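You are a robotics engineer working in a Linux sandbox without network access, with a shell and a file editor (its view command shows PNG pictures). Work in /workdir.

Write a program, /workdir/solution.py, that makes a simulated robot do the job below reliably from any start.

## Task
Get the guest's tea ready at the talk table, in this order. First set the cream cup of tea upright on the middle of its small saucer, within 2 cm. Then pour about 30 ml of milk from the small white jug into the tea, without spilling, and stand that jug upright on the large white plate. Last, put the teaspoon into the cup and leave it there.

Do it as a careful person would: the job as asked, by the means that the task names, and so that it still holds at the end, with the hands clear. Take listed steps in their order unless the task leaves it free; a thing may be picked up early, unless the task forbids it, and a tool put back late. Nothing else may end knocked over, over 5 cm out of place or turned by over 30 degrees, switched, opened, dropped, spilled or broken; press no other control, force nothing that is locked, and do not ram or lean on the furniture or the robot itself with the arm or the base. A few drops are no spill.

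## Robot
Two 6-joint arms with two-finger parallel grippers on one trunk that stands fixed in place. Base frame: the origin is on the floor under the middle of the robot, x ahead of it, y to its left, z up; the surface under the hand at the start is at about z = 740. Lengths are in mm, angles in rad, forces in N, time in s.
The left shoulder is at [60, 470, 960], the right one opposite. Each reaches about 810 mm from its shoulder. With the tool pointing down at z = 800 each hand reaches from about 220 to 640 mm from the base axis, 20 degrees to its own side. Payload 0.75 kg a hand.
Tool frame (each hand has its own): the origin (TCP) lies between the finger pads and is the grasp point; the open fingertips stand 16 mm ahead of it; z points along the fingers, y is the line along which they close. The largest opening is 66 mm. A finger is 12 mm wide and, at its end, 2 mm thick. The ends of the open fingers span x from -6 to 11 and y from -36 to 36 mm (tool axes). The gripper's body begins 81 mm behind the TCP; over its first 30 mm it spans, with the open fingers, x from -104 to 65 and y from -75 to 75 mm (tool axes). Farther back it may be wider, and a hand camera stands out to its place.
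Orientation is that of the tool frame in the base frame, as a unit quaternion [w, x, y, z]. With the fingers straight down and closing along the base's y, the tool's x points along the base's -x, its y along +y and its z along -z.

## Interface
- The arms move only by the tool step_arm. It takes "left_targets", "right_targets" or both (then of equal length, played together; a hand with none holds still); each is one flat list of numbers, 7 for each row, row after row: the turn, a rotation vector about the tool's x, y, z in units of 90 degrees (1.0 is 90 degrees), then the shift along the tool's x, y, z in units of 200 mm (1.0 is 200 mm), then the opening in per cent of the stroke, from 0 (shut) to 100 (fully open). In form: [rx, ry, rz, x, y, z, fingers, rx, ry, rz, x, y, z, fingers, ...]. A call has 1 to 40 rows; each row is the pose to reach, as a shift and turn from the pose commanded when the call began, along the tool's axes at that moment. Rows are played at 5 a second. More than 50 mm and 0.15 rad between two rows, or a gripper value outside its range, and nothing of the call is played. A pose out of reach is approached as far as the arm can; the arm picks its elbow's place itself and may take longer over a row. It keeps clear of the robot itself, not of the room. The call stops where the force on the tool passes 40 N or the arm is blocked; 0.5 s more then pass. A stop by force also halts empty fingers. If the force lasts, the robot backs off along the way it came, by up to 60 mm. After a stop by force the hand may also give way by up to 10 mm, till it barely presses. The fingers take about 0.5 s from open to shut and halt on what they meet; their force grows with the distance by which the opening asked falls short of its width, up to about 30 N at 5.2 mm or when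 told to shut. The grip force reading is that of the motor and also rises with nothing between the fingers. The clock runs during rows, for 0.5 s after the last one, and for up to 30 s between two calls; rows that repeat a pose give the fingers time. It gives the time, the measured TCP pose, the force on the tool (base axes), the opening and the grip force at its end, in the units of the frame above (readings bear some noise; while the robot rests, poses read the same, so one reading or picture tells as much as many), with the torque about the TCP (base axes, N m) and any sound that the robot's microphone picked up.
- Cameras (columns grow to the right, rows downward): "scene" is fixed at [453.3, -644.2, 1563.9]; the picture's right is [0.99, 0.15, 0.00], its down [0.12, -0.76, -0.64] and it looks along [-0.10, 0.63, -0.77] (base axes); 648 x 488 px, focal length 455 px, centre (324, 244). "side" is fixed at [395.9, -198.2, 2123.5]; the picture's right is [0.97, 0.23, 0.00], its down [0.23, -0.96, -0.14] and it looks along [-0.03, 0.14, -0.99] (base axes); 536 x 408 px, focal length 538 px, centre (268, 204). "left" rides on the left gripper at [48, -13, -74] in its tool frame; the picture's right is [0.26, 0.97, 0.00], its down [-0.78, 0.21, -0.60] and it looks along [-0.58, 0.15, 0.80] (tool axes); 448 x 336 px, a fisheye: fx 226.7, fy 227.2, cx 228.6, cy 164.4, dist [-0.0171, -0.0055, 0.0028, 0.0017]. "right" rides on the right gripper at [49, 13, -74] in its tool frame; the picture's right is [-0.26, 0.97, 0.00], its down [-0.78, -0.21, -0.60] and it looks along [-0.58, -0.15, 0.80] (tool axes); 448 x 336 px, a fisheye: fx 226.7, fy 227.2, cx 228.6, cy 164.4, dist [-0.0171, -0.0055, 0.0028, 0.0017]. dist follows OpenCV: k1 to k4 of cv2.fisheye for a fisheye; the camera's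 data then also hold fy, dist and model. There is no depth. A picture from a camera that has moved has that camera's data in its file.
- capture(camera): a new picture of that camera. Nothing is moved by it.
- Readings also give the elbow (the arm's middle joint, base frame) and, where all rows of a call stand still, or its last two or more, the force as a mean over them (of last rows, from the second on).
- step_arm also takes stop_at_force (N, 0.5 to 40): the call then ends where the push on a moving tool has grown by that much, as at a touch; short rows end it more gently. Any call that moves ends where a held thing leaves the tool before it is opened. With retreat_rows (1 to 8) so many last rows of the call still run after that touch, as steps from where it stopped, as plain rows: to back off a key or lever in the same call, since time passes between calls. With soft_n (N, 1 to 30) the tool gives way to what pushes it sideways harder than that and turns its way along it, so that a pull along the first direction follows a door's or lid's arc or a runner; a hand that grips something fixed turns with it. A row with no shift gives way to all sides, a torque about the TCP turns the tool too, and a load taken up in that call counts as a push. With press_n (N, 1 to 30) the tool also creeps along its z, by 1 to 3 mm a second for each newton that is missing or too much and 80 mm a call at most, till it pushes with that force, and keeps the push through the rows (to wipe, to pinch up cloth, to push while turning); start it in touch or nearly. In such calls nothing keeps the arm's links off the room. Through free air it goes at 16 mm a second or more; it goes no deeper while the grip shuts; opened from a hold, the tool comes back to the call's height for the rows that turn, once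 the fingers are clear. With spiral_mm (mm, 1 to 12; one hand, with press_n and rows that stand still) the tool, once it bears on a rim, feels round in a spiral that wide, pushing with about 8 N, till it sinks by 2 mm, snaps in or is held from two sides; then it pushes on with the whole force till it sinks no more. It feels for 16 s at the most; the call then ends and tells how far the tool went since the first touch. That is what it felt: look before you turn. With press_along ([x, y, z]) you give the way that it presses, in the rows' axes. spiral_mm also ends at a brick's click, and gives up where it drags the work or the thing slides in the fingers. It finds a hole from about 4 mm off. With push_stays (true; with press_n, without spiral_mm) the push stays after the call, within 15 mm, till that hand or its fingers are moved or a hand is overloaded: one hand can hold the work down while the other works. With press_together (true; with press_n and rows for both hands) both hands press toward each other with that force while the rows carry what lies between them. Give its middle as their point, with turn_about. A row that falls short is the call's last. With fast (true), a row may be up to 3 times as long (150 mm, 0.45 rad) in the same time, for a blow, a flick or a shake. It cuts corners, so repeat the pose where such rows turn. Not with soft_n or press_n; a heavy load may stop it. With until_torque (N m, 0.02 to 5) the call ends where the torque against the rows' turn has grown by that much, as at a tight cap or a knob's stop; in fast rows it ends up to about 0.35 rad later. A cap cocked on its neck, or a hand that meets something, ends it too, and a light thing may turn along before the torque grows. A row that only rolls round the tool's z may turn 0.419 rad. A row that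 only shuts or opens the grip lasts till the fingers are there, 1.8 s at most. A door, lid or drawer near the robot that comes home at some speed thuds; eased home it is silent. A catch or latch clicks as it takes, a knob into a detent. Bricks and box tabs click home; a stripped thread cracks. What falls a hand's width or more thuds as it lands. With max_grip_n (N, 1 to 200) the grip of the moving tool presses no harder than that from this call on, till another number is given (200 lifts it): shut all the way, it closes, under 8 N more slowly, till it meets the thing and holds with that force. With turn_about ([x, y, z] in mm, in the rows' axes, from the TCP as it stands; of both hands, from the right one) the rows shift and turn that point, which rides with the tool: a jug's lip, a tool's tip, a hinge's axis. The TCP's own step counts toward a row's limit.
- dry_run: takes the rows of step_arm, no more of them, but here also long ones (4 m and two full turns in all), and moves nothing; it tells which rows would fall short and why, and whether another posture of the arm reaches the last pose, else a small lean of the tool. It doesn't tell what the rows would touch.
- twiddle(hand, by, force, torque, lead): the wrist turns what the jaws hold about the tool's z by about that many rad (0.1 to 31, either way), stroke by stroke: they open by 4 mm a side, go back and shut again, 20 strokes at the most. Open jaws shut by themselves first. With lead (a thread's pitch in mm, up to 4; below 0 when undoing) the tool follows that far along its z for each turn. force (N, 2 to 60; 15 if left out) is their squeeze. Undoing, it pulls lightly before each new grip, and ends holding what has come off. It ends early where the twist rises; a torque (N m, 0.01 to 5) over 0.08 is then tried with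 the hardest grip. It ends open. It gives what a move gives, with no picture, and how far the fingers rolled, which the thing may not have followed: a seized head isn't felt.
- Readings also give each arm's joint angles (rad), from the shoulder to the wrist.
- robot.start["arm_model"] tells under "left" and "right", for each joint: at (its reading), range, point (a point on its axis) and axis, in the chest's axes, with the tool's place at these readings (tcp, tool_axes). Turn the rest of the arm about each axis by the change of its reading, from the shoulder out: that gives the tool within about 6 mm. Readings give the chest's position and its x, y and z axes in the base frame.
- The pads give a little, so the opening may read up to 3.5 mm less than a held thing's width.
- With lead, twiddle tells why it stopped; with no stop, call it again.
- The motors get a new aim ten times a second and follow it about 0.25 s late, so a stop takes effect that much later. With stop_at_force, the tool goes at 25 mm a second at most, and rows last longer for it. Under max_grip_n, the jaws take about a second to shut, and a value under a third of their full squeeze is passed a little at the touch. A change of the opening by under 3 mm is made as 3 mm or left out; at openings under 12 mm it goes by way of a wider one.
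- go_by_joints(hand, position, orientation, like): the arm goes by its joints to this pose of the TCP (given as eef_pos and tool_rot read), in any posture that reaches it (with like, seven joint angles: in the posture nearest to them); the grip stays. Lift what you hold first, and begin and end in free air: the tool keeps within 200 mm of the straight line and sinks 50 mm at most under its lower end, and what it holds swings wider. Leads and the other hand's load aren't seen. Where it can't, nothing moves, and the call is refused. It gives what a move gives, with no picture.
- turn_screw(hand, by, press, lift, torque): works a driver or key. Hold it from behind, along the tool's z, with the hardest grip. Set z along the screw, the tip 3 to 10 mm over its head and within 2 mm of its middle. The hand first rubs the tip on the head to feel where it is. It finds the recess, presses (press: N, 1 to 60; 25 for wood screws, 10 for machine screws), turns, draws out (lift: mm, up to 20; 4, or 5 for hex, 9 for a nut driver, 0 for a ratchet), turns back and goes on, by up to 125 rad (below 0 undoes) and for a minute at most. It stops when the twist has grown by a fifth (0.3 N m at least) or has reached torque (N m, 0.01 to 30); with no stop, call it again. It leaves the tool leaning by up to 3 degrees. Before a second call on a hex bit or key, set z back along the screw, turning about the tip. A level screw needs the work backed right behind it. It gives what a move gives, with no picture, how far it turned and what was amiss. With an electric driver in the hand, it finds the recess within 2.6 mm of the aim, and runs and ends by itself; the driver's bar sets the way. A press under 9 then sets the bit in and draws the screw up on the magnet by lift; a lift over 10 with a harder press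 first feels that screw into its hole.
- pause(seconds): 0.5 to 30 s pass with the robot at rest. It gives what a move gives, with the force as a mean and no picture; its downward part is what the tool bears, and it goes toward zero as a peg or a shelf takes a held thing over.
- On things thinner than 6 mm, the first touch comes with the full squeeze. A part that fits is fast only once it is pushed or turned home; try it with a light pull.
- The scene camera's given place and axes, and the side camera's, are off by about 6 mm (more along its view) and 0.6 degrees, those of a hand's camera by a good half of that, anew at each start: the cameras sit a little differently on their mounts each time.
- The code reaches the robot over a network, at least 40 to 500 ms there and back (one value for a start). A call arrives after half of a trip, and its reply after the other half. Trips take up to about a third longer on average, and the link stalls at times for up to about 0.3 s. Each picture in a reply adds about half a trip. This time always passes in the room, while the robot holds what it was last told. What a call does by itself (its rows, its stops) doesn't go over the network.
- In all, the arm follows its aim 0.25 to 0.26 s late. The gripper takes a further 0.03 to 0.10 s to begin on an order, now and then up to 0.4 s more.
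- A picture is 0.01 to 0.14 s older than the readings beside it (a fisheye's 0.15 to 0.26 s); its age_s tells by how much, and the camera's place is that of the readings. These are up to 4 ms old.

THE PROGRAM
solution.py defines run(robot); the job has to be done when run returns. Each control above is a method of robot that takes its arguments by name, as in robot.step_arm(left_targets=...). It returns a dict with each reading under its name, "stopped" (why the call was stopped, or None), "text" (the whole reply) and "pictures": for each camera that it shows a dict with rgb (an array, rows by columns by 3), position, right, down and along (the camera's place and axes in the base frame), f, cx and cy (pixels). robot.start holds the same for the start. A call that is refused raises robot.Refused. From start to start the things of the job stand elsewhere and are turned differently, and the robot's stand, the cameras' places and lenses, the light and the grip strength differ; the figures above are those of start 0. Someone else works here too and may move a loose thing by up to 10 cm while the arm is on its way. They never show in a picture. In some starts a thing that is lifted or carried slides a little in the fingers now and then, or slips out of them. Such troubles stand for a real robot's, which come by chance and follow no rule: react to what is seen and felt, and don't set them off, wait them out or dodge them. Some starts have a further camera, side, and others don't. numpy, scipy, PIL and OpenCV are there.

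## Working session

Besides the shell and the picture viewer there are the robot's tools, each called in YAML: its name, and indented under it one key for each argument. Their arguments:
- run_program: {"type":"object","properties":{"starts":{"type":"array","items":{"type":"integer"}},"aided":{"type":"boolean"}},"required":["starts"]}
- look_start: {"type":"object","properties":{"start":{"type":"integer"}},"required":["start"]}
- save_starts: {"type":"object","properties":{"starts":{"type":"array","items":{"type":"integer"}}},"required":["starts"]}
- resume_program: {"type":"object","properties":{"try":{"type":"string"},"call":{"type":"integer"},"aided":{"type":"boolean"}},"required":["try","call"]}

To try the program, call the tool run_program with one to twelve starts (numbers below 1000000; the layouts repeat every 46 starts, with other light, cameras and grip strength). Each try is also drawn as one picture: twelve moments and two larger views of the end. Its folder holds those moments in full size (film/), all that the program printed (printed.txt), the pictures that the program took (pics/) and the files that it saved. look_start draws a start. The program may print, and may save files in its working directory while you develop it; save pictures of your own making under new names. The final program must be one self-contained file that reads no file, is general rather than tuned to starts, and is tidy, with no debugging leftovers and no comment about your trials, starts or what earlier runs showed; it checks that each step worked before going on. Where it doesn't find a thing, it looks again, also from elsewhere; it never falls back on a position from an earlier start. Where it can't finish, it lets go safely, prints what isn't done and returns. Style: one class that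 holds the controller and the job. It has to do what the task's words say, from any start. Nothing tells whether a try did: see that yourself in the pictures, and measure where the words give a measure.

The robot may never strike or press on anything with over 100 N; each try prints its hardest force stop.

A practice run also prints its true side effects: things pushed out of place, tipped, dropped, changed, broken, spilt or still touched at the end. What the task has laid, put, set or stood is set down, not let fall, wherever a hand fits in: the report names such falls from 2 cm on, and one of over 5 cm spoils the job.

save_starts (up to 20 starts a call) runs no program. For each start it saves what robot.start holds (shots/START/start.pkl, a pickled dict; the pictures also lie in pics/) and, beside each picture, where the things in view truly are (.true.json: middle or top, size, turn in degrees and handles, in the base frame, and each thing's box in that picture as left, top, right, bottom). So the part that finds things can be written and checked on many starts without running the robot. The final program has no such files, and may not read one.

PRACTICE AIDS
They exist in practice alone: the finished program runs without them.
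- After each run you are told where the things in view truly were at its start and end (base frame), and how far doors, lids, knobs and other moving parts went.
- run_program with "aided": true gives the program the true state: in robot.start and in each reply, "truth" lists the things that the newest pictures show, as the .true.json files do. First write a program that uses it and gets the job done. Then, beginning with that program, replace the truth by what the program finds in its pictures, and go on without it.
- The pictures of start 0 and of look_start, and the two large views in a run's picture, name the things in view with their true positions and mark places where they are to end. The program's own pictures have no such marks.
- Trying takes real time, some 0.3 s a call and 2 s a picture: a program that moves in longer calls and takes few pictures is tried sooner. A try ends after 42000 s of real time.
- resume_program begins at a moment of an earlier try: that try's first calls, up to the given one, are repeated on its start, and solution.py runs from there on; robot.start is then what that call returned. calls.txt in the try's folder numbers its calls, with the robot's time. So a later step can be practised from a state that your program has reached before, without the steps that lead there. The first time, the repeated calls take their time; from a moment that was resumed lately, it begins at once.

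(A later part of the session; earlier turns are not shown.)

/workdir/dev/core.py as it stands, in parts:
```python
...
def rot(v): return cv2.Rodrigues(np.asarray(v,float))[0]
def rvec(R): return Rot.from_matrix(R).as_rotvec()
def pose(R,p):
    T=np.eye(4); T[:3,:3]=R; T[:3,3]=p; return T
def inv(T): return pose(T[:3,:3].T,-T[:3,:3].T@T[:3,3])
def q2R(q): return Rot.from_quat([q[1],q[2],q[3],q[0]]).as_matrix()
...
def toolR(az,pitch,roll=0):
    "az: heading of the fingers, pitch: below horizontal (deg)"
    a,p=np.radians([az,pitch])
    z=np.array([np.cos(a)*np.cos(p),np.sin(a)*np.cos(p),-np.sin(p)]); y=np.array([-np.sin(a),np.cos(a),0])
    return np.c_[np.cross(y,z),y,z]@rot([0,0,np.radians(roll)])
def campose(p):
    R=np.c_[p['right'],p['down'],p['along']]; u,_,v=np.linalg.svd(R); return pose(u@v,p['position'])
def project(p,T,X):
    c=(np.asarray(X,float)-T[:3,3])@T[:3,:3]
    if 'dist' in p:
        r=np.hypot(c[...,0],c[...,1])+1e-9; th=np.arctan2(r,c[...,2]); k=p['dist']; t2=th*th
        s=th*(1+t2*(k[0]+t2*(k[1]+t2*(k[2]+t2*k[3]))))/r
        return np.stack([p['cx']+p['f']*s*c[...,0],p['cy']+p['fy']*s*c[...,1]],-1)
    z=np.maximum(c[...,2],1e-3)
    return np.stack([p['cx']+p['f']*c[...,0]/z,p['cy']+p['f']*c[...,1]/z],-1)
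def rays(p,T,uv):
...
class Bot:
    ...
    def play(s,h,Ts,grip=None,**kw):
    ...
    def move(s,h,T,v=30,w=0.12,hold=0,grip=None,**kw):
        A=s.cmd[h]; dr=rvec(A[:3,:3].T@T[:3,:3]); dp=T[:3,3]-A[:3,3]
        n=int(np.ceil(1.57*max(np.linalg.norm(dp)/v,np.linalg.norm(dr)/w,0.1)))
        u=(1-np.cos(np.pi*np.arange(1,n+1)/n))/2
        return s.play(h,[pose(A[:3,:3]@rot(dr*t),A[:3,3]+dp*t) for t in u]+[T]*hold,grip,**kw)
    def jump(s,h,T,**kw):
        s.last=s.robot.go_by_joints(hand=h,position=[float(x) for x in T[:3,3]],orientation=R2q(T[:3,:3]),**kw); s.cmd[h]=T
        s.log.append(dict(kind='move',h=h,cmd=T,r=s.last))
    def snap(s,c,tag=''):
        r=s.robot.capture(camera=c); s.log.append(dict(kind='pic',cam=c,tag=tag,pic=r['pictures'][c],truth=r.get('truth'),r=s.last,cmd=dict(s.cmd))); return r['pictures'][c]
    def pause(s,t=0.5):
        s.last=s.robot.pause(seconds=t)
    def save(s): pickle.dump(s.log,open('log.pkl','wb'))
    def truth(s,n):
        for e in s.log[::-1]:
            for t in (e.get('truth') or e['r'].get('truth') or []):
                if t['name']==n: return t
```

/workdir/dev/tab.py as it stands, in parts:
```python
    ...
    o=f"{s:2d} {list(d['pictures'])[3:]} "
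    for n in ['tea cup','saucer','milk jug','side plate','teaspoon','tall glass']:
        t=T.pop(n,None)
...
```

```bash
cd /workdir; cat > dev/showlog.py <<'E'
import sys; sys.path.insert(0,'/workdir/dev')
from core import *
np.set_printoptions(suppress=True,linewidth=200)
L=pickle.load(open(sys.argv[1]+'/log.pkl','rb'))
for e in L:
    if e['kind']=='move':
        h=e['h']; r=e['r']; T=pose(q2R(r[h+'_tool_rot']),r[h+'_eef_pos'])
        extra=[l for l in r['text'].split('\n') if not any(k in l for k in ['time_s','eef_pos','tool_rot','contact_f','ft_torque','grip_w','finger_f','joint angles','elbow:','chest','allow a turn','mean force'])]
        print(r['time_s'],h[0],np.round(e['cmd'][:3,3]),np.round(T[:3,3]-e['cmd'][:3,3],1),np.round(np.degrees(rvec(T[:3,:3]@e['cmd'][:3,:3].T)),1),r[h+'_contact_force'],np.round(np.delete(r[h+'_joint angles'],2),2),extra or '')
E
python3 dev/showlog.py runs/004_start0 | cut -c1-420 | head -24
cat > dev/sheet.py <<'E'
import sys,pickle,cv2,numpy as np
L=[e for e in pickle.load(open(sys.argv[1]+'/log.pkl','rb')) if e['kind']=='pic']
idx=eval(sys.argv[2]); sc=float(sys.argv[3]); n=int(sys.argv[4])
ims=[]
for i in idx:
    im=cv2.resize(L[i]['pic']['rgb'][:,:,::-1],(int(448*sc),int(336*sc)),interpolation=cv2.INTER_CUBIC); cv2.putText(im,f"{i} {L[i]['tag']}",(5,15),0,0.5,(0,0,255),1); ims.append(im)
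while len(ims)%n: ims.append(ims[0]*0)
cv2.imwrite('/workdir/dev/v.png',np.vstack([np.hstack(ims[i:i+n]) for i in range(0,len(ims),n)]))
E
python3 dev/sheet.py runs/004_start0 "[5,6,7,8,9,11,12,16,17,18,19,20]" 1.4 3
```

```text
1.6 l [ 330.  330. 1000.] [ 0.6 -2.3 -8.3] [0.8 1.4 0.2] [12.8, -8.6, 4.6] [ 0.48 -0.13  1.95 -0.    1.35  0.14] 
3.0 r [ 330. -330. 1000.] [ 0.8  1.9 -7.8] [-0.8  1.4 -0.3] [12.5, 7.6, 4.2] [ 0.48 -0.13  1.95 -0.    1.35  0.14] 
8.0 r [ 437. -244.  950.] [-2.6 -2.3 -6. ] [-0.5  0.7 -0.2] [-15.4, -10.0, -4.0] [0.54 0.32 1.53 0.   1.31 0.19] 
10.3 r [ 494. -224.  930.] [-3.1 -1.3 -6.8] [-0.6  0.5 -0.2] [-24.1, -11.3, -5.0] [0.51 0.68 1.01 0.02 1.64 0.16] 
12.4 r [ 494. -224.  890.] [ -2.5  -2.2 -21.1] [-1.4  2.6  0.1] [21.0, 11.7, -2.2] [0.52 0.62 1.29 0.   1.28 0.16] 
15.2 r [ 481. -215.  860.] [ -2.6  -3.2 -18.8] [-1.5  2.2  0. ] [16.3, 10.2, -3.4] [ 0.6   0.46  1.71 -0.22  0.7   0.57] 
17.5 r [ 470. -203.  820.] [0.8 0.6 0. ] [0.1 0.3 0. ] [3.4, 2.5, 6.1] [ 0.71  0.48  1.84 -0.7   0.52  1.27] 
19.6 r [ 480. -203.  800.] [ 1.  -0.6 -0.4] [-0.1  0.  -0.3] [3.8, 2.5, 5.8] [ 0.74  0.55  1.91 -1.31  0.47  1.89] 
21.7 r [ 430. -203.  800.] [ -3.2  -4.  -14.9] [-1.3  1.4 -0. ] [8.2, 7.2, -10.7] [ 0.83  0.51  2.06 -1.4   0.5   2.08] 
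24.4 r [ 485. -240.  810.] [-14.7  -2.3 -21.4] [-1.6  1.5 -1.7] [-0.6, -2.6, -4.2] [ 0.52  0.47  2.06 -0.5   0.04  0.51] ["right hand out of reach, approached as far as the arm can: row 7 (row 7: the arm can't take that pose from this posture; short by 5.0 mm and 0.035 rad)"]
27.4 r [ 512. -268.  820.] [-10.6   1.8  -7.5] [-0.2  0.3 -2.1] [-14.6, -3.0, 2.8] [ 0.3   0.49  1.86  0.73  0.51 -1.31] 
29.7 r [ 529. -280.  830.] [-9.9  1.1 -7.3] [-0.4  0.4 -2.2] [-13.4, -2.9, 1.9] [ 0.25  0.56  1.65  0.53  0.78 -1.38] 
32.4 r [ 534. -261.  900.] [-8.5 -1.1 -6.7] [-0.2  0.3 -2. ] [-21.6, -10.4, -3.2] [ 0.42  0.62  1.22 -0.    1.32 -0.85] 
35.9 r [ 330. -330. 1000.] [ -5.4   8.4 -11. ] [-0.7  0.6 -1.9] [12.9, 5.9, 2.1] [ 0.51 -0.14  1.97 -0.    1.33  0.2 ] 
39.2 l [399. 178. 950.] [-2.2  3.9 -6.1] [0.4 0.4 0.2] [-14.8, 13.3, -5.3] [ 0.71  0.34  1.5  -0.    1.31  0.36] 
41.5 l [436. 165. 900.] [-3.4  1.1 -6.9] [ 0.5  0.4 -0.2] [-19.5, 14.3, -3.3] [0.66 0.64 1.19 0.05 1.49 0.3 ] 
44.2 l [405. 163. 850.] [ -4.1   5.2 -20.2] [1.9 2.1 0. ] [14.8, -12.6, -5.2] [ 0.77  0.48  1.71 -0.12  0.87  0.66] 
46.9 l [394. 151. 810.] [ 1.   0.9 -0.1] [ 0.2 -0.   0.2] [2.7, -3.3, 5.6] [ 0.94  0.47  1.91 -0.81  0.59  1.58] 
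49.0 l [394. 151. 795.] [ 1.  -0.6 -0.9] [-0.1  0.2  0.1] [2.5, -2.3, 4.2] [ 1.    0.53  1.98 -1.25  0.6   2.06] 
52.0 l [417. 208. 800.] [ -9.   -7.9 -16.2] [1.1 0.6 8.1] [9.3, -9.3, -12.7] [ 0.67  0.43  2.18 -2.88  0.06  2.89] ['left hand out of reach, approached as far as the arm can: row 9 (row 9: joint 4, 6 at its end (1 is at the shoulder); short by 6.0 mm and 0.07 rad)']
53.4 l [447. 226. 830.] [-39.5 -26.2 -46.5] [-10.7  -8.3  32. ] [7.6, -7.5, -10.9] [ 0.66  0.42  2.18 -2.97  0.05  2.97] ['left hand out of reach, approached as far as the arm can: row 2 (row 2: joint 4, 6 at its end (1 is at the shoulder); short by 9.0 mm and 0.087 rad)']
55.1 l [457. 198. 900.] [-45.6  -0.5 -65.1] [-15.2  -8.5  32.1] [-2.6, 0.8, -10.1] [ 0.64  0.35  1.93 -3.06 -0.56  3.06] ['left hand out of reach, approached as far as the arm can: row 4 (row 4: joint 4, 6 at its end (1 is at the shoulder); short by 10.0 mm and 0.07 rad)']
56.4 l [229.  -9. 900.] [182.5 205.4 -63.4] [-12.1 -12.5  -2.8] [-3.6, 1.4, -9.7] [ 0.64  0.35  1.93 -3.06 -0.57  3.06] ['left hand out of reach, approached as far as the arm can: row 2 (row 2: joint 4, 6 at its end (1 is at the shoulder); short by 9.0 mm and 0.017 rad)']
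58.9 l [229.  -9. 820.] [205.9 186.9 -41.4] [-12.9 -13.7  -2.5] [-10.7, 8.5, 6.0] [ 0.64  0.54  1.84 -3.04 -0.43  3.04] 
```

View /workdir/dev/v.png

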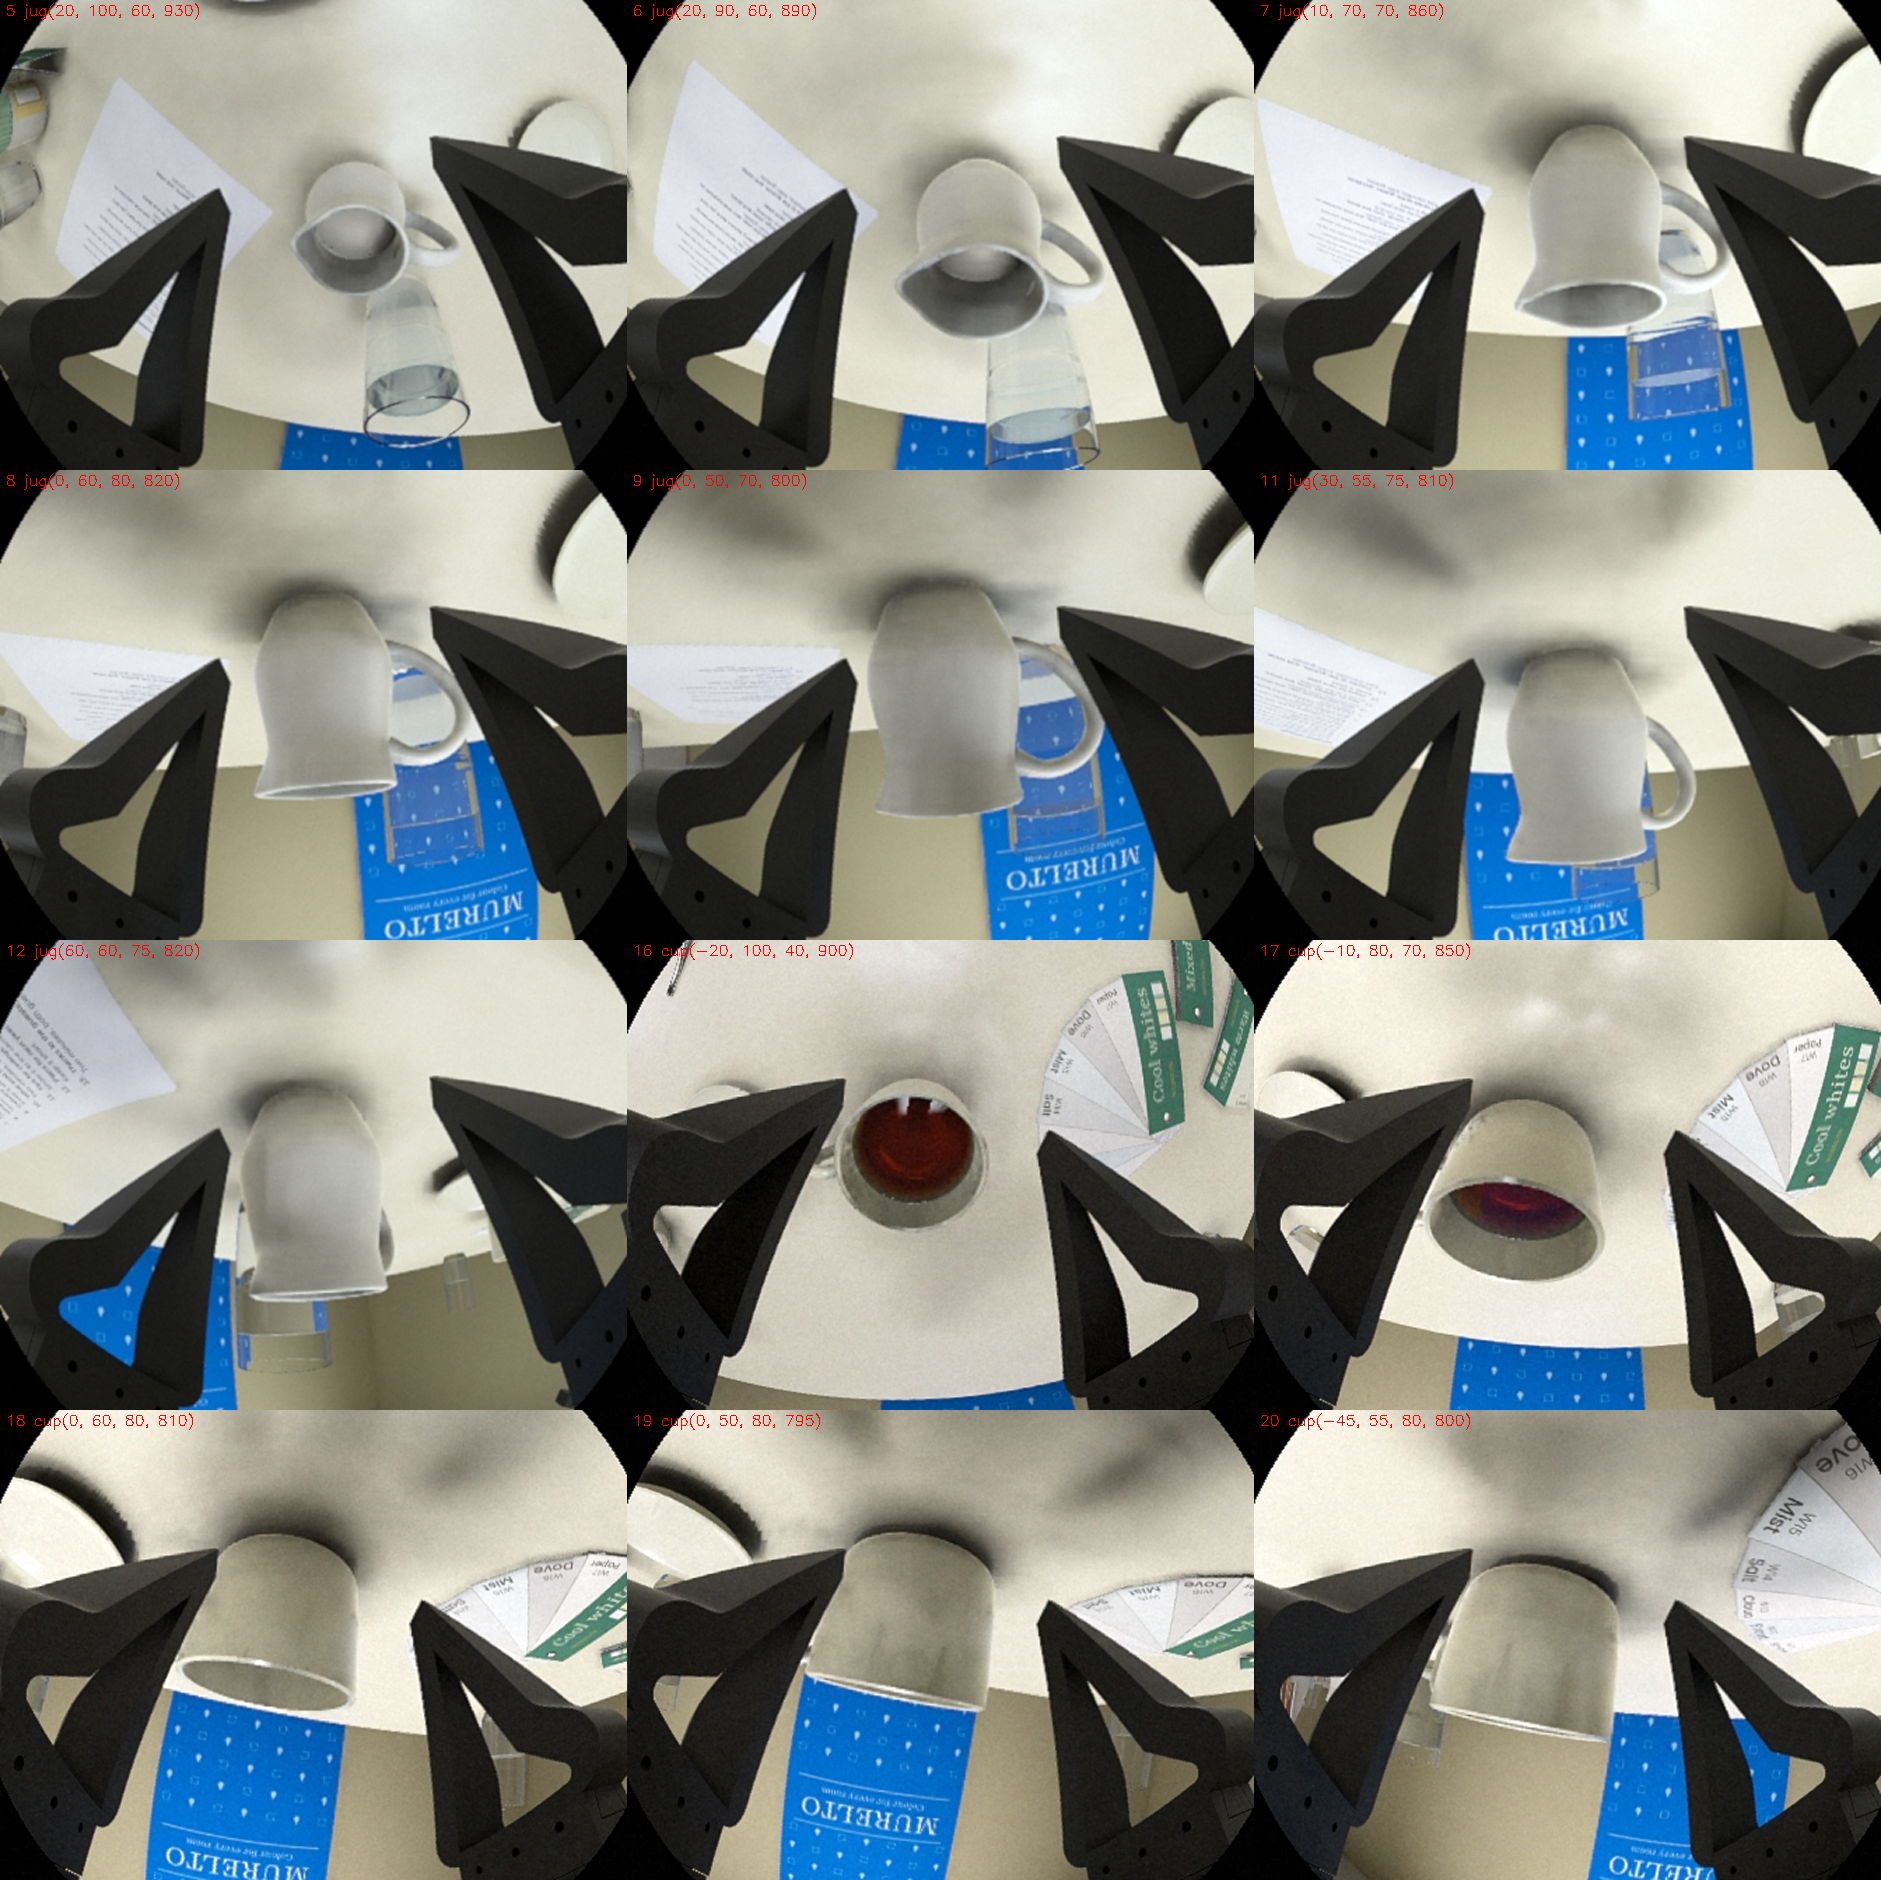

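```bash
cd /workdir; cat >> dev/core.py <<'E'
SIDE={'right':1.,'left':-1.}
def Rx(a): c,s=np.cos(a),np.sin(a); return np.array([[1,0,0],[0,c,-s],[0,s,c]])
def Ry(a): c,s=np.cos(a),np.sin(a); return np.array([[c,0,s],[0,1,0],[-s,0,c]])
def Rz(a): c,s=np.cos(a),np.sin(a); return np.array([[c,-s,0],[s,c,0],[0,0,1]])
def fk(h,q):
    m=SIDE[h]; p=np.array([60,-470*m,960.]); R=Rz(m*q[0])@Ry(q[1]); p=p+R@[60,0,300]
    R=R@Ry(q[2]-np.pi/2); p=p+R@[300,0,0]; R=R@Rx(m*q[3])@Ry(q[4])@Rx(m*q[5])
    return pose(R@Ry(np.pi/2),p+R@[199.8,0,0])
def ik(h,T,near=None):
    m=SIDE[h]; w=T[:3,3]-199.8*T[:3,2]-[60,-470*m,960.]; a=np.arctan2(w[1],w[0]); r=np.hypot(w[0],w[1]); d=np.hypot(r,w[2]); L1=np.hypot(60,300)
    if d>L1+300: return None
    e=np.arctan2(w[2],r); q1=np.pi/2-e-np.arccos((L1**2+d*d-9e4)/(2*L1*d))-np.arctan2(60,300); fp=np.arccos((9e4+d*d-L1**2)/(600*d))-e
    M=(Rz(a)@Ry(fp)).T@T[:3,:3]@Ry(-np.pi/2); sols=[]
    for s in(1,-1):
        sols.append(np.array([m*a,q1,fp-q1+np.pi/2,m*np.arctan2(s*M[1,0],-s*M[2,0]),s*np.arccos(np.clip(M[0,0],-1,1)),m*np.arctan2(s*M[0,1],s*M[0,2])]))
    return sols[0] if near is None else min(sols,key=lambda q:np.abs(q-near).sum())
def joints(r,h): return np.delete(r[h+'_joint angles'],2)
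E
cat > dev/t1.py <<'E'
import sys; sys.path.insert(0,'/workdir/dev')
from core import *
np.set_printoptions(suppress=True,linewidth=200,precision=1)
L=pickle.load(open('runs/004_start0/log.pkl','rb'))
prev={h:joints(L[0]['r'],h) for h in SIDE}
for e in [e for e in L if e['kind']=='move'][:19]:
    h=e['h']; r=e['r']; q=joints(r,h); qc=ik(h,e['cmd'],q)
    print(h[0],'fkerr',fk(h,q)[:3,3]-r[h+'_eef_pos'],'dq',np.degrees(qc-prev[h]),'err',np.degrees(q-qc)); prev[h]=qc
P=[e for e in L if e['kind']=='pic']
def view(p,X,f,n=560):
    T=campose(p); z=X-T[:3,3]; z/=np.linalg.norm(z); x=np.cross(z,[0,0,1.]); x/=np.linalg.norm(x); R=np.c_[x,np.cross(z,x),z]
    u,v=np.meshgrid(np.arange(n)-n/2,np.arange(n)-n/2); D=np.stack([u/f,v/f,np.ones_like(u)],-1)@R.T
    m=project(p,T,T[:3,3]+D*100).astype(np.float32); return cv2.remap(p['rgb'][:,:,::-1],m[...,0],m[...,1],cv2.INTER_CUBIC)
J=np.array([555,-195,795.]); C=np.array([474,145,785.])
a=[view(P[5]['pic'],J+[0,0,15],800),view(P[6]['pic'],J+[0,0,10],640),view(P[9]['pic'],J,500),view(P[16]['pic'],C,760),view(P[17]['pic'],C,640),view(P[19]['pic'],C,560)]
cv2.imwrite('dev/v.png',np.vstack([np.hstack(a[:3]),np.hstack(a[3:])]))
E
python3 dev/t1.py
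```

```text
l fkerr [ 0.3 -0.   0.1] dq [-24.7 -27.   37.9   0.  -11.7 -44.5] err [ 0.4  1.8 -0.2 -0.1  0.1  0.6]
r fkerr [ 0.4 -0.1 -0.4] dq [-23.3 -19.8  27.6  -0.1  -8.6 -43.2] err [ 0.3  1.9 -0.4 -0.1  0.3  0.5]
r fkerr [ 0.1 -0.1 -0.4] dq [  3.5  27.2 -25.   -0.   -2.2   3.5] err [-0.1  0.3  0.9  0.  -0.2  0.1]
r fkerr [ 0.4  0.2 -0.3] dq [ -1.9  20.7 -29.9   1.6  19.1  -1.9] err [ 0.1  0.2  1.1 -0.2 -0.5  0.3]
r fkerr [ 0.3  0.3 -0. ] dq [  0.6  -6.   17.8  -1.6 -21.7   0.6] err [-0.1  2.9 -0.7  0.1  0.8 -0.3]
r fkerr [ 0.2  0.1 -1. ] dq [  4.9  -8.8  24.  -12.8 -32.8  23.5] err [-0.2  2.6 -0.5  0.2  0.6 -0.5]
r fkerr [-0.2  0.5 -0.3] dq [  6.2   3.4   7.3 -28.6 -10.2  41.1] err [-0.1  0.2 -0.4  1.1  0.1 -1.2]
r fkerr [0.5 0.4 0.2] dq [  1.8   3.7   3.8 -33.8  -2.9  34.3] err [-0.1  0.2 -0.4  0.4  0.2 -0.4]
r fkerr [ 0.5  0.5 -0.6] dq [ 5.4 -4.1  8.5 -5.3  2.2 10.8] err [-0.1  2.1 -0.3  0.4 -0.2 -0.5]
r fkerr [ 0.9  0.6 -0.3] dq [ -20.    -2.2   -2.    98.   -24.8 -138.6] err [  1.6   1.9   1.7 -46.1  -1.5  48.5]
r fkerr [ 0.6 -0.   0.4] dq [-11.8   3.9 -12.8  23.4  27.9 -57. ] err [ 1.1 -0.6  2.8  0.9 -2.9  1.1]
r fkerr [-0.1  0.3 -0.7] dq [ -2.4   4.  -11.9 -10.6  15.3  -4.3] err [ 0.8 -0.8  3.1  0.1 -2.8  1.8]
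r fkerr [ 0.   0.4 -0.4] dq [ 10.2   3.6 -25.1 -30.3  29.9  29.4] err [ 0.3 -1.   3.2 -0.1 -1.7  2.3]
r fkerr [ 0.1  0.  -0.5] dq [  3.6 -45.5  45.3  -0.    0.1  58.6] err [ 2.   1.   1.2 -0.2 -1.3  4. ]
l fkerr [-0.1 -0.5 -0.5] dq [ 13.3  28.5 -27.1  -0.   -1.4  13.3] err [-0.1  0.   1.2 -0.1 -0.6 -0. ]
l fkerr [-0.2 -0.1 -0.6] dq [ -2.9  16.9 -17.6   3.   10.2  -3.4] err [ 0.2  0.2  1.1 -0.1 -0.6 -0. ]
l fkerr [-0.  -0.2 -0.6] dq [  6.3 -11.6  30.7 -10.4 -36.6  21.1] err [-0.2  2.6 -0.   0.2  0.3 -0.3]
l fkerr [ 0.4 -0.4  0. ] dq [  9.7   2.2  11.8 -39.2 -15.7  52.5] err [-0.2  0.1 -0.2  0.1  0.2 -0.2]
l fkerr [ 0.1 -0.2 -0.6] dq [  3.5   3.1   4.1 -25.7   0.8  27.7] err [-0.2  0.3 -0.4  0.6 -0.2 -0.5]
```

View /workdir/dev/v.png

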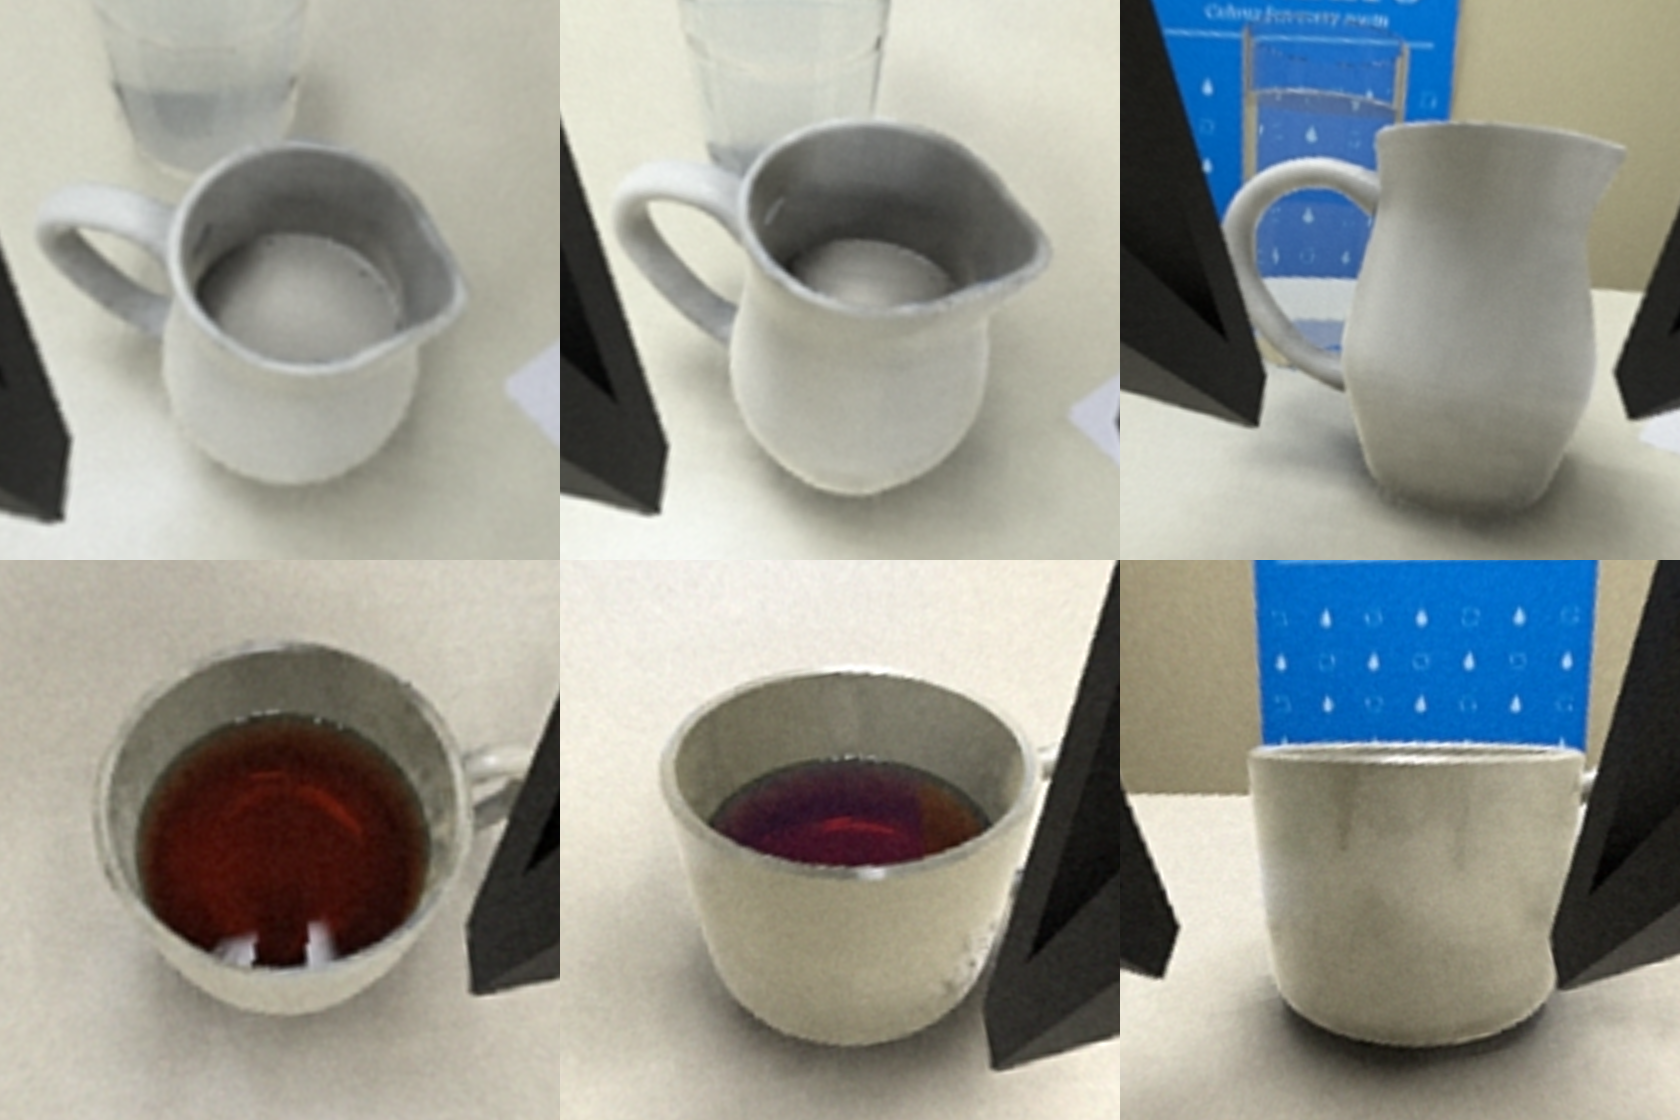

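```bash
cd /workdir
cat > dev/vis.py <<'E'
import sys; sys.path.insert(0,'/workdir/dev')
from core import *
from scipy.interpolate import PchipInterpolator, CubicSpline
from types import SimpleNamespace as NS
def unit(v): return v/(np.linalg.norm(v,axis=-1,keepdims=True)+1e-12)
def tube(c,r,slope=None,tag=0):
    c=np.asarray(c,float); t=unit(np.gradient(c,axis=0)); n=len(c)
    return np.c_[c,t,np.broadcast_to(r,n),np.zeros(n) if slope is None else slope,np.full(n,tag)]
def ring(r,z,n=48,w=0.,tag=0):
    a=np.arange(-1,n+1)*2*np.pi/n; r=r(a) if callable(r) else r; z=z(a) if callable(z) else z+0*a
    return tube(np.c_[r*np.cos(a),r*np.sin(a),z],w,tag=tag)[1:-1]
def lathe(zs,rs,z0,z1,n=24,tag=0):
    f=PchipInterpolator(zs,rs); z=np.linspace(z0,z1,n); return tube(np.c_[0*z,0*z,z],f(z),f(z,1),tag)
def outline(tb,eye):
    "contour points, outward normals, for both sides of each ring"
    c,t,r,k=tb[:,:3],tb[:,3:6],tb[:,6],tb[:,7]
    v=eye-c; h=(v*t).sum(1); e=v-h[:,None]*t; rho=np.linalg.norm(e,axis=1)+1e-9; e/=rho[:,None]; b=np.cross(t,e)
    cs=(r+k*h)/rho; ok=np.abs(cs)<.98; cs=np.clip(cs,-1,1); sn=np.sqrt(1-cs*cs)
    d=np.concatenate([cs[:,None]*e+s*sn[:,None]*b for s in(1,-1)])
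    T2=lambda a:np.concatenate([a,a])
    return T2(c)+T2(r)[:,None]*d, unit(d-T2(k)[:,None]*T2(t)), T2(ok), np.repeat([1,-1],len(c)), T2(tb[:,8])
def hidden(X,eye,zs,rs,margin=1.5):
    d=unit(eye-X); P=X[:,None]+d[:,None]*np.arange(3,110,4.)[:,None]
    return (np.hypot(P[...,0],P[...,1])<np.interp(P[...,2],zs,rs,left=0,right=0)-margin).any(1)
def jug_model(p):
    zs=[0,8,20,32,44,56,68,80,90,98]; rs=p[:10]
    rimr,rimz,w,sp,sw,spz=p[10:16]
    bump=lambda a:np.clip(1-np.abs((a%(2*np.pi))-np.pi)/(sw/10),0,1)
    sm=lambda b:b*b*(3-2*b)
    rim=ring(lambda a:rimr+sp*sm(bump(a))**(p[29]/10),lambda a:rimz+spz*bump(a)**2,64,w,1)
    hx=p[16:22]; hz=p[22:28]; u=np.linspace(0,5,34); f=CubicSpline(np.arange(6),np.c_[hx,hz])(u)
    handle=tube(np.c_[f[:,0],0*u,f[:,1]],p[28],tag=2)
    return NS(tb=np.vstack([lathe(zs,rs,3,96,32),rim,handle,ring(rs[0],0.5,36,0,3)]),zs=zs,rs=rs)
JUG=np.array([24,28,32.5,34,33,30.5,28,27,27.5,29, 27.5,98.5,1.5,11,8,0, 33,52,66,65,48,28, 34,44,62,81,89,82, 4.5,15.])
def cup_model(p):
    zs=[0,4,10,20,35,55,71]; rs=p[:7]
    hx=p[10:16]; hz=p[16:22]; u=np.linspace(0,5,28); f=CubicSpline(np.arange(6),np.c_[hx,hz])(u)
    return NS(tb=np.vstack([lathe(zs,rs,2,69,28),ring(p[7],p[8],64,p[9],1),tube(np.c_[f[:,0],0*u,f[:,1]],p[22],tag=2)]),zs=zs,rs=rs)
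CUP=np.array([31,36,38,39,40.5,42,43, 41,71,2, 40,56,68,68,56,42, 22,29,42,56,63,61, 4.])
def dish_model(p):
    return NS(tb=ring(p[0],p[1],72,0,4),zs=[0,p[1]],rs=[p[0]*.55,p[0]])
def contour(m,Tw,pic,Tc):
    eye=(inv(Tw)@Tc)[:3,3]; X,N,ok,side,tag=outline(m.tb,eye)
    ok&=~hidden(X,eye,m.zs,m.rs)
    rad=np.hypot(X[:,0],X[:,1]); ok&=~((tag==2)&(rad<np.interp(X[:,2],m.zs,m.rs)+3))
    ok&=~((tag>=3)&((N[:,:2]*X[:,:2]).sum(1)<0))
    if m.tb[:,8].max()==3: ok&=~((tag==0)&(X[:,2]>76)&(X[:,0]<-0.65*rad))
    Xw=X@Tw[:3,:3].T+Tw[:3,3]; uv=project(pic,Tc,Xw); n=unit(project(pic,Tc,Xw+.3*N@Tw[:3,:3].T)-uv)
    return Xw,uv,n,ok,tag
def sample(img,uv): return cv2.remap(img,uv[...,0].astype(np.float32),uv[...,1].astype(np.float32),cv2.INTER_LINEAR,borderMode=cv2.BORDER_REPLICATE)
def edges(img,uv,n,reach,dark=62):
    d=np.arange(-reach-2,reach+2.01,.5); t=n[:,::-1]*[1,-1]
    pr=sum(sample(img,uv[:,None]+d[:,None]*n[:,None]+k*t[:,None]) for k in(-1.5,0,1.5))/3
    g=np.linalg.norm(pr[:,2:]-pr[:,:-2],axis=2); lum=pr.mean(2); d=d[1:-1]
    pk=(g[:,1:-1]>=g[:,2:])&(g[:,1:-1]>g[:,:-2]); den=g[:,2:]+g[:,:-2]-2*g[:,1:-1]
    off=d[1:-1]-.25*(g[:,2:]-g[:,:-2])/np.minimum(den,-1e-6)
    lo=cv2.erode(lum,np.ones((1,9)))[:,2:-2]
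    sc=np.where(pk&(lo>dark)&(g[:,1:-1]>4),np.minimum(g[:,1:-1],40)**.7*np.exp(-.5*(off/(reach*.6))**2),0)
    j=sc.argmax(1); i=np.arange(len(j)); return off[i,j],np.where(sc[i,j]>0,np.minimum(g[:,1:-1][i,j]/12,1),0)
def draw(pic,uvs,box=None,sc=3,size=None):
    im=pic['rgb'][:,:,::-1]; allp=np.vstack([u for u,_ in uvs])
    if box is None:
        c=(allp.min(0)+allp.max(0))/2; r=(allp.max(0)-allp.min(0)).max()*.58
    else: c,r=np.array(box[:2]),box[2]
    size=size or int(2*r*sc); sc=size/(2*r); M=np.array([[sc,0,size/2-sc*c[0]],[0,sc,size/2-sc*c[1]]])
    o=cv2.warpAffine(im,M,(size,size),flags=cv2.INTER_CUBIC)
    for u,col in uvs:
        for x in u@M[:,:2].T+M[:,2]: cv2.circle(o,tuple(np.round(x*16).astype(int).tolist()),18,col,-1,cv2.LINE_AA,4)
    return o
def sheet(ims,n,f='/workdir/dev/v.png'):
    ims=list(ims)
    while len(ims)%n: ims.append(ims[0]*0)
    cv2.imwrite(f,np.vstack([np.hstack(ims[i:i+n]) for i in range(0,len(ims),n)]))
def truths(s):
    import glob,json
    T={}
    for f in glob.glob(f'/workdir/shots/{s}/pics/*.true.json'):
        for t in json.load(open(f))['things']:
            if 'size' in t: T[t['name']]=t
    return T
def true_pose(t):
    off={'milk jug':16.5,'tea cup':15}.get(t['name'],0); R=Rz(np.radians(t['yaw']))
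    return pose(R,np.r_[t['centre'][:2],740]-R[:,0]*off)
E
cat > dev/t2.py <<'E'
from vis import *
np.set_printoptions(suppress=True,linewidth=200,precision=1)
L=pickle.load(open('runs/004_start0/log.pkl','rb')); P=[e for e in L if e['kind']=='pic']; TR=truths(0)
def init(m,Tw,pic):
    Tc=campose(pic); img=cv2.GaussianBlur(pic['rgb'].astype(np.float32),(0,0),.7)
    gx=cv2.Sobel(img.mean(2),cv2.CV_32F,1,0)/8; gy=cv2.Sobel(img.mean(2),cv2.CV_32F,0,1)/8; mg=np.hypot(gx,gy); ok=cv2.erode(img.mean(2),np.ones((5,5)))>62
    G=np.dstack([gx,gy])/(mg+3)[...,None]*ok[...,None]; best=(0,)
    ax=unit(Tw[:3,3]+[0,0,50]-Tc[:3,3])
    for dz in(-12,-8,-4,0,4,8,12):
      for ro in(-4,-2,0,2,4):
        T1=pose(rot(ax*np.radians(ro))@Tc[:3,:3],Tc[:3,3]+ax*dz)
        X,uv,n,ok,tag=contour(m,Tw,pic,T1); uv,n=uv[ok],n[ok]
        S=np.stack(np.meshgrid(np.arange(-36,37,1.5),np.arange(-36,37,1.5)),-1).reshape(-1,1,2)
        sc=np.abs((sample(G,uv+S)*n).sum(-1)).mean(1); j=sc.argmax()
        if sc[j]>best[0]:
            c=uv.mean(0); a,b=rays(pic,T1,[c,c+S[j,0]]); best=(sc[j],pose(rot(np.cross(b,a))@T1[:3,:3],T1[:3,3]))
    return best[1]
if __name__=='__main__':
    out=[];views=[]
    for i in range(4,21):
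        name='milk jug' if i<15 else 'tea cup'; m=jug_model(JUG) if i<15 else cup_model(CUP); pic=P[i]['pic']; Tw=true_pose(TR[name])
        Tc=init(m,Tw,pic); views.append((name,Tw,pic,Tc))
        X,uv,n,ok,tag=contour(m,Tw,pic,Tc); out.append(draw(pic,[(uv[ok],(0,0,255))],size=300))
    sheet(out,6); pickle.dump(views,open('dev/views0.pkl','wb'))
E
time python3 dev/t2.py
```

```text
real	0m14.308s
user	0m13.838s
sys	0m0.795s
```

View /workdir/dev/v.png

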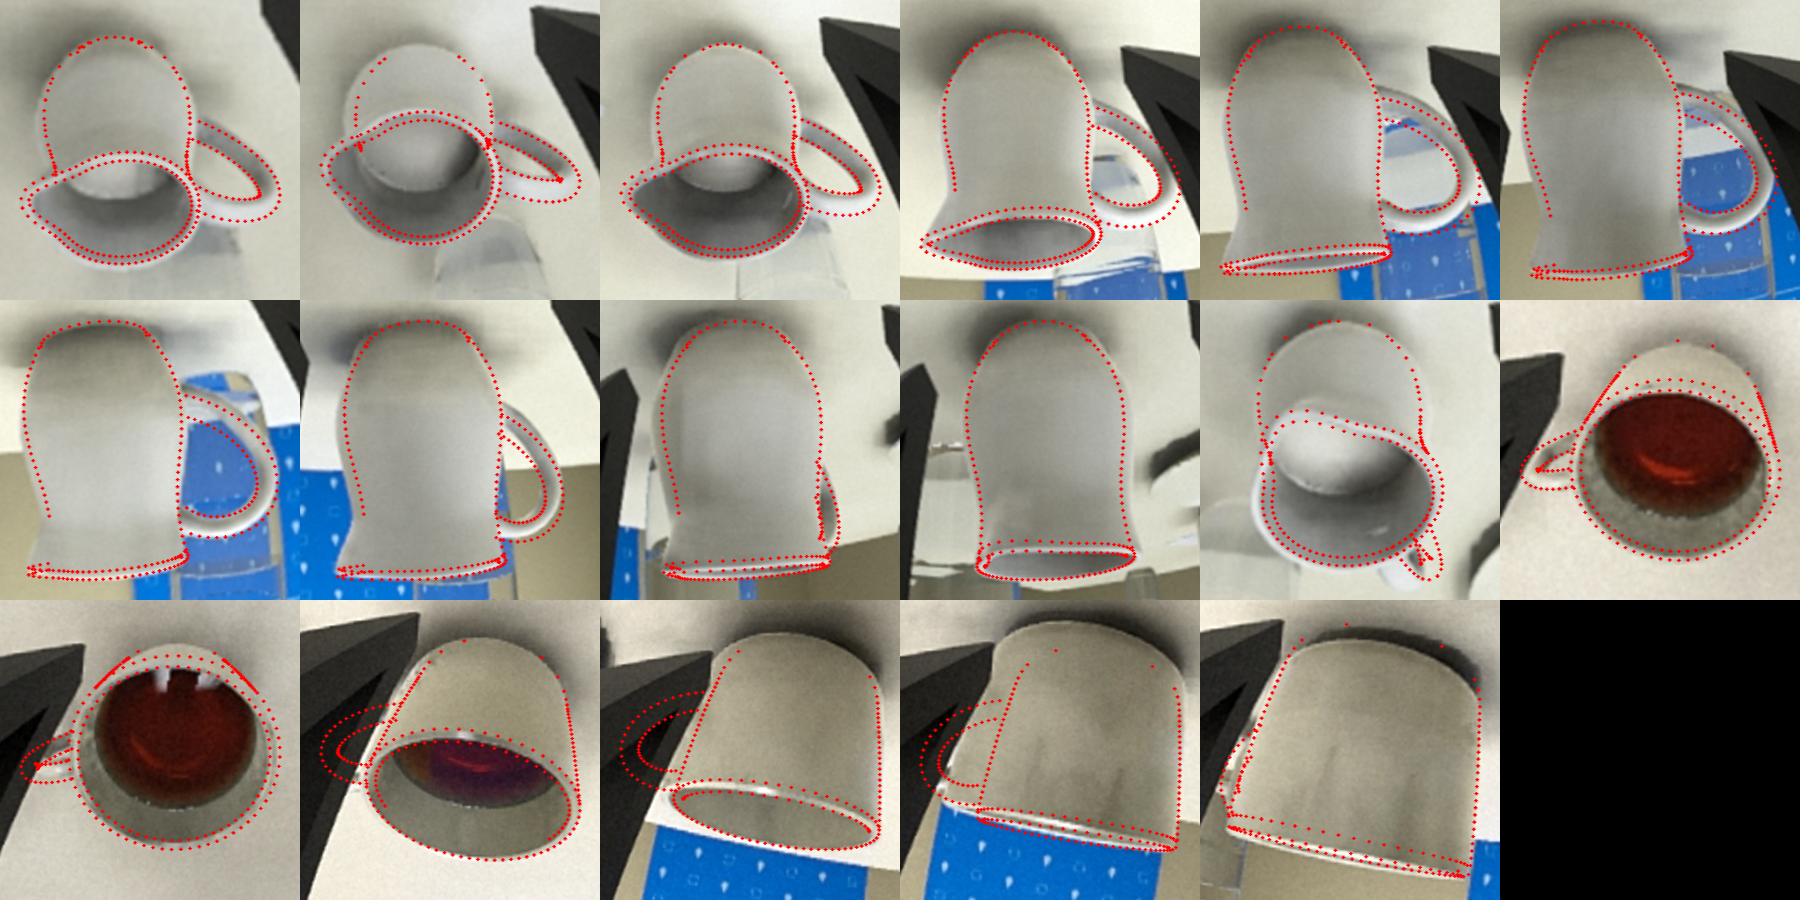

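```bash
cd /workdir; cat >> dev/core.py <<'E'
def goq(b,h,q1,hold=2,w=0.10,**kw):
    q0=ik(h,b.cmd[h],joints(b.last,h)); d=q1-q0
    n=int(np.ceil(1.57*max(np.abs(d).max()/w,np.linalg.norm(rvec(fk(h,q0)[:3,:3].T@fk(h,q1)[:3,:3]))/w,np.linalg.norm(fk(h,q0)[:3,3]-fk(h,q1)[:3,3])/30,0.1)))
    while True:
        Ts=[fk(h,q0+d*t) for t in (1-np.cos(np.pi*np.arange(0,n+1)/n))/2]
        if max(np.linalg.norm(rvec(A[:3,:3].T@B[:3,:3])) for A,B in zip(Ts,Ts[1:]))<.14 and max(np.linalg.norm(A[:3,3]-B[:3,3]) for A,B in zip(Ts,Ts[1:]))<45: break
        n+=2
    return b.play(h,Ts[1:]+[Ts[-1]]*hold,**kw)
def goodq(q): return q is not None and q[4]>.3 and q[4]<2 and abs(q[3])<1.7 and abs(q[5])<2.8 and q[2]>.55 and q[2]<2.6
E
cat > dev/e2.py <<'E'
def run(robot):
    b=Bot(robot); rng=np.random.default_rng(int(abs(robot.start['left_eef_pos'][0])*10))
    try:
        b.jump('left',pose(toolR(-20,90),[330,330,1000])); b.jump('right',pose(toolR(20,90),[330,-330,1000])); b.pause()
        b.snap('scene'); b.snap('left'); b.snap('right')
        tr={n:b.truth(n) for n in['tea cup','saucer','milk jug','side plate','teaspoon']}
        def clear(T):
            pts=np.array([[x,y,z] for x in(-104,-50,0,65) for y in(-75,0,75) for z in(-81,-120)]+[[0,y,z] for y in(-40,0,40) for z in(16,-20,-50)])@T[:3,:3].T+T[:3,3]
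            for n,r,z in[('tea cup',85,835),('saucer',80,785),('milk jug',85,865),('side plate',110,785),('teaspoon',90,780)]:
                if((np.hypot(*(pts[:,:2]-tr[n]['centre'][:2]).T)<r)&(pts[:,2]<z)).any(): return False
            return pts[:,2].min()>775 and not((pts[:,0]>590)&(pts[:,2]<915)&(np.abs(pts[:,1]+140)<150)).any() and not((pts[:,0]<215)&(pts[:,2]<930)).any()
        for h,names in[('left',['tea cup']*5+['teaspoon']*4+['saucer']*2),('right',['milk jug']*5+['tea cup']*2+['teaspoon']*3+['saucer']*2+['side plate']*2)]:
            for n in names:
                for k in range(3000):
                    az=rng.uniform(-110,110)+SIDE[h]*35; R=toolR(az,rng.uniform(50,115),0)
                    d=rng.uniform(125,170) if n in('tea cup','teaspoon','milk jug') and k<1500 else rng.uniform(170,260)
                    T=pose(R,np.array(tr[n]['centre'])-R@(np.array([48,0,-74])+d*np.array([-.5,0,.866])))
                    q=ik(h,T); T2=T.copy(); T2[2,3]=max(T[2,3],945); q2=ik(h,T2)
                    if goodq(q) and goodq(q2) and clear(T) and clear(T2): break
                else: continue
                goq(b,h,q2); b.move(h,T,hold=3); b.snap(h,n); b.move(h,T2,hold=2)
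                if rng.random()<.3: b.snap(h,'high')
            goq(b,h,ik(h,pose(toolR(20*SIDE[h],90),[330,-330*SIDE[h],1000])))
    finally: b.save()
E
cat dev/core.py dev/e2.py > solution.py
```

```text
(no output)
```

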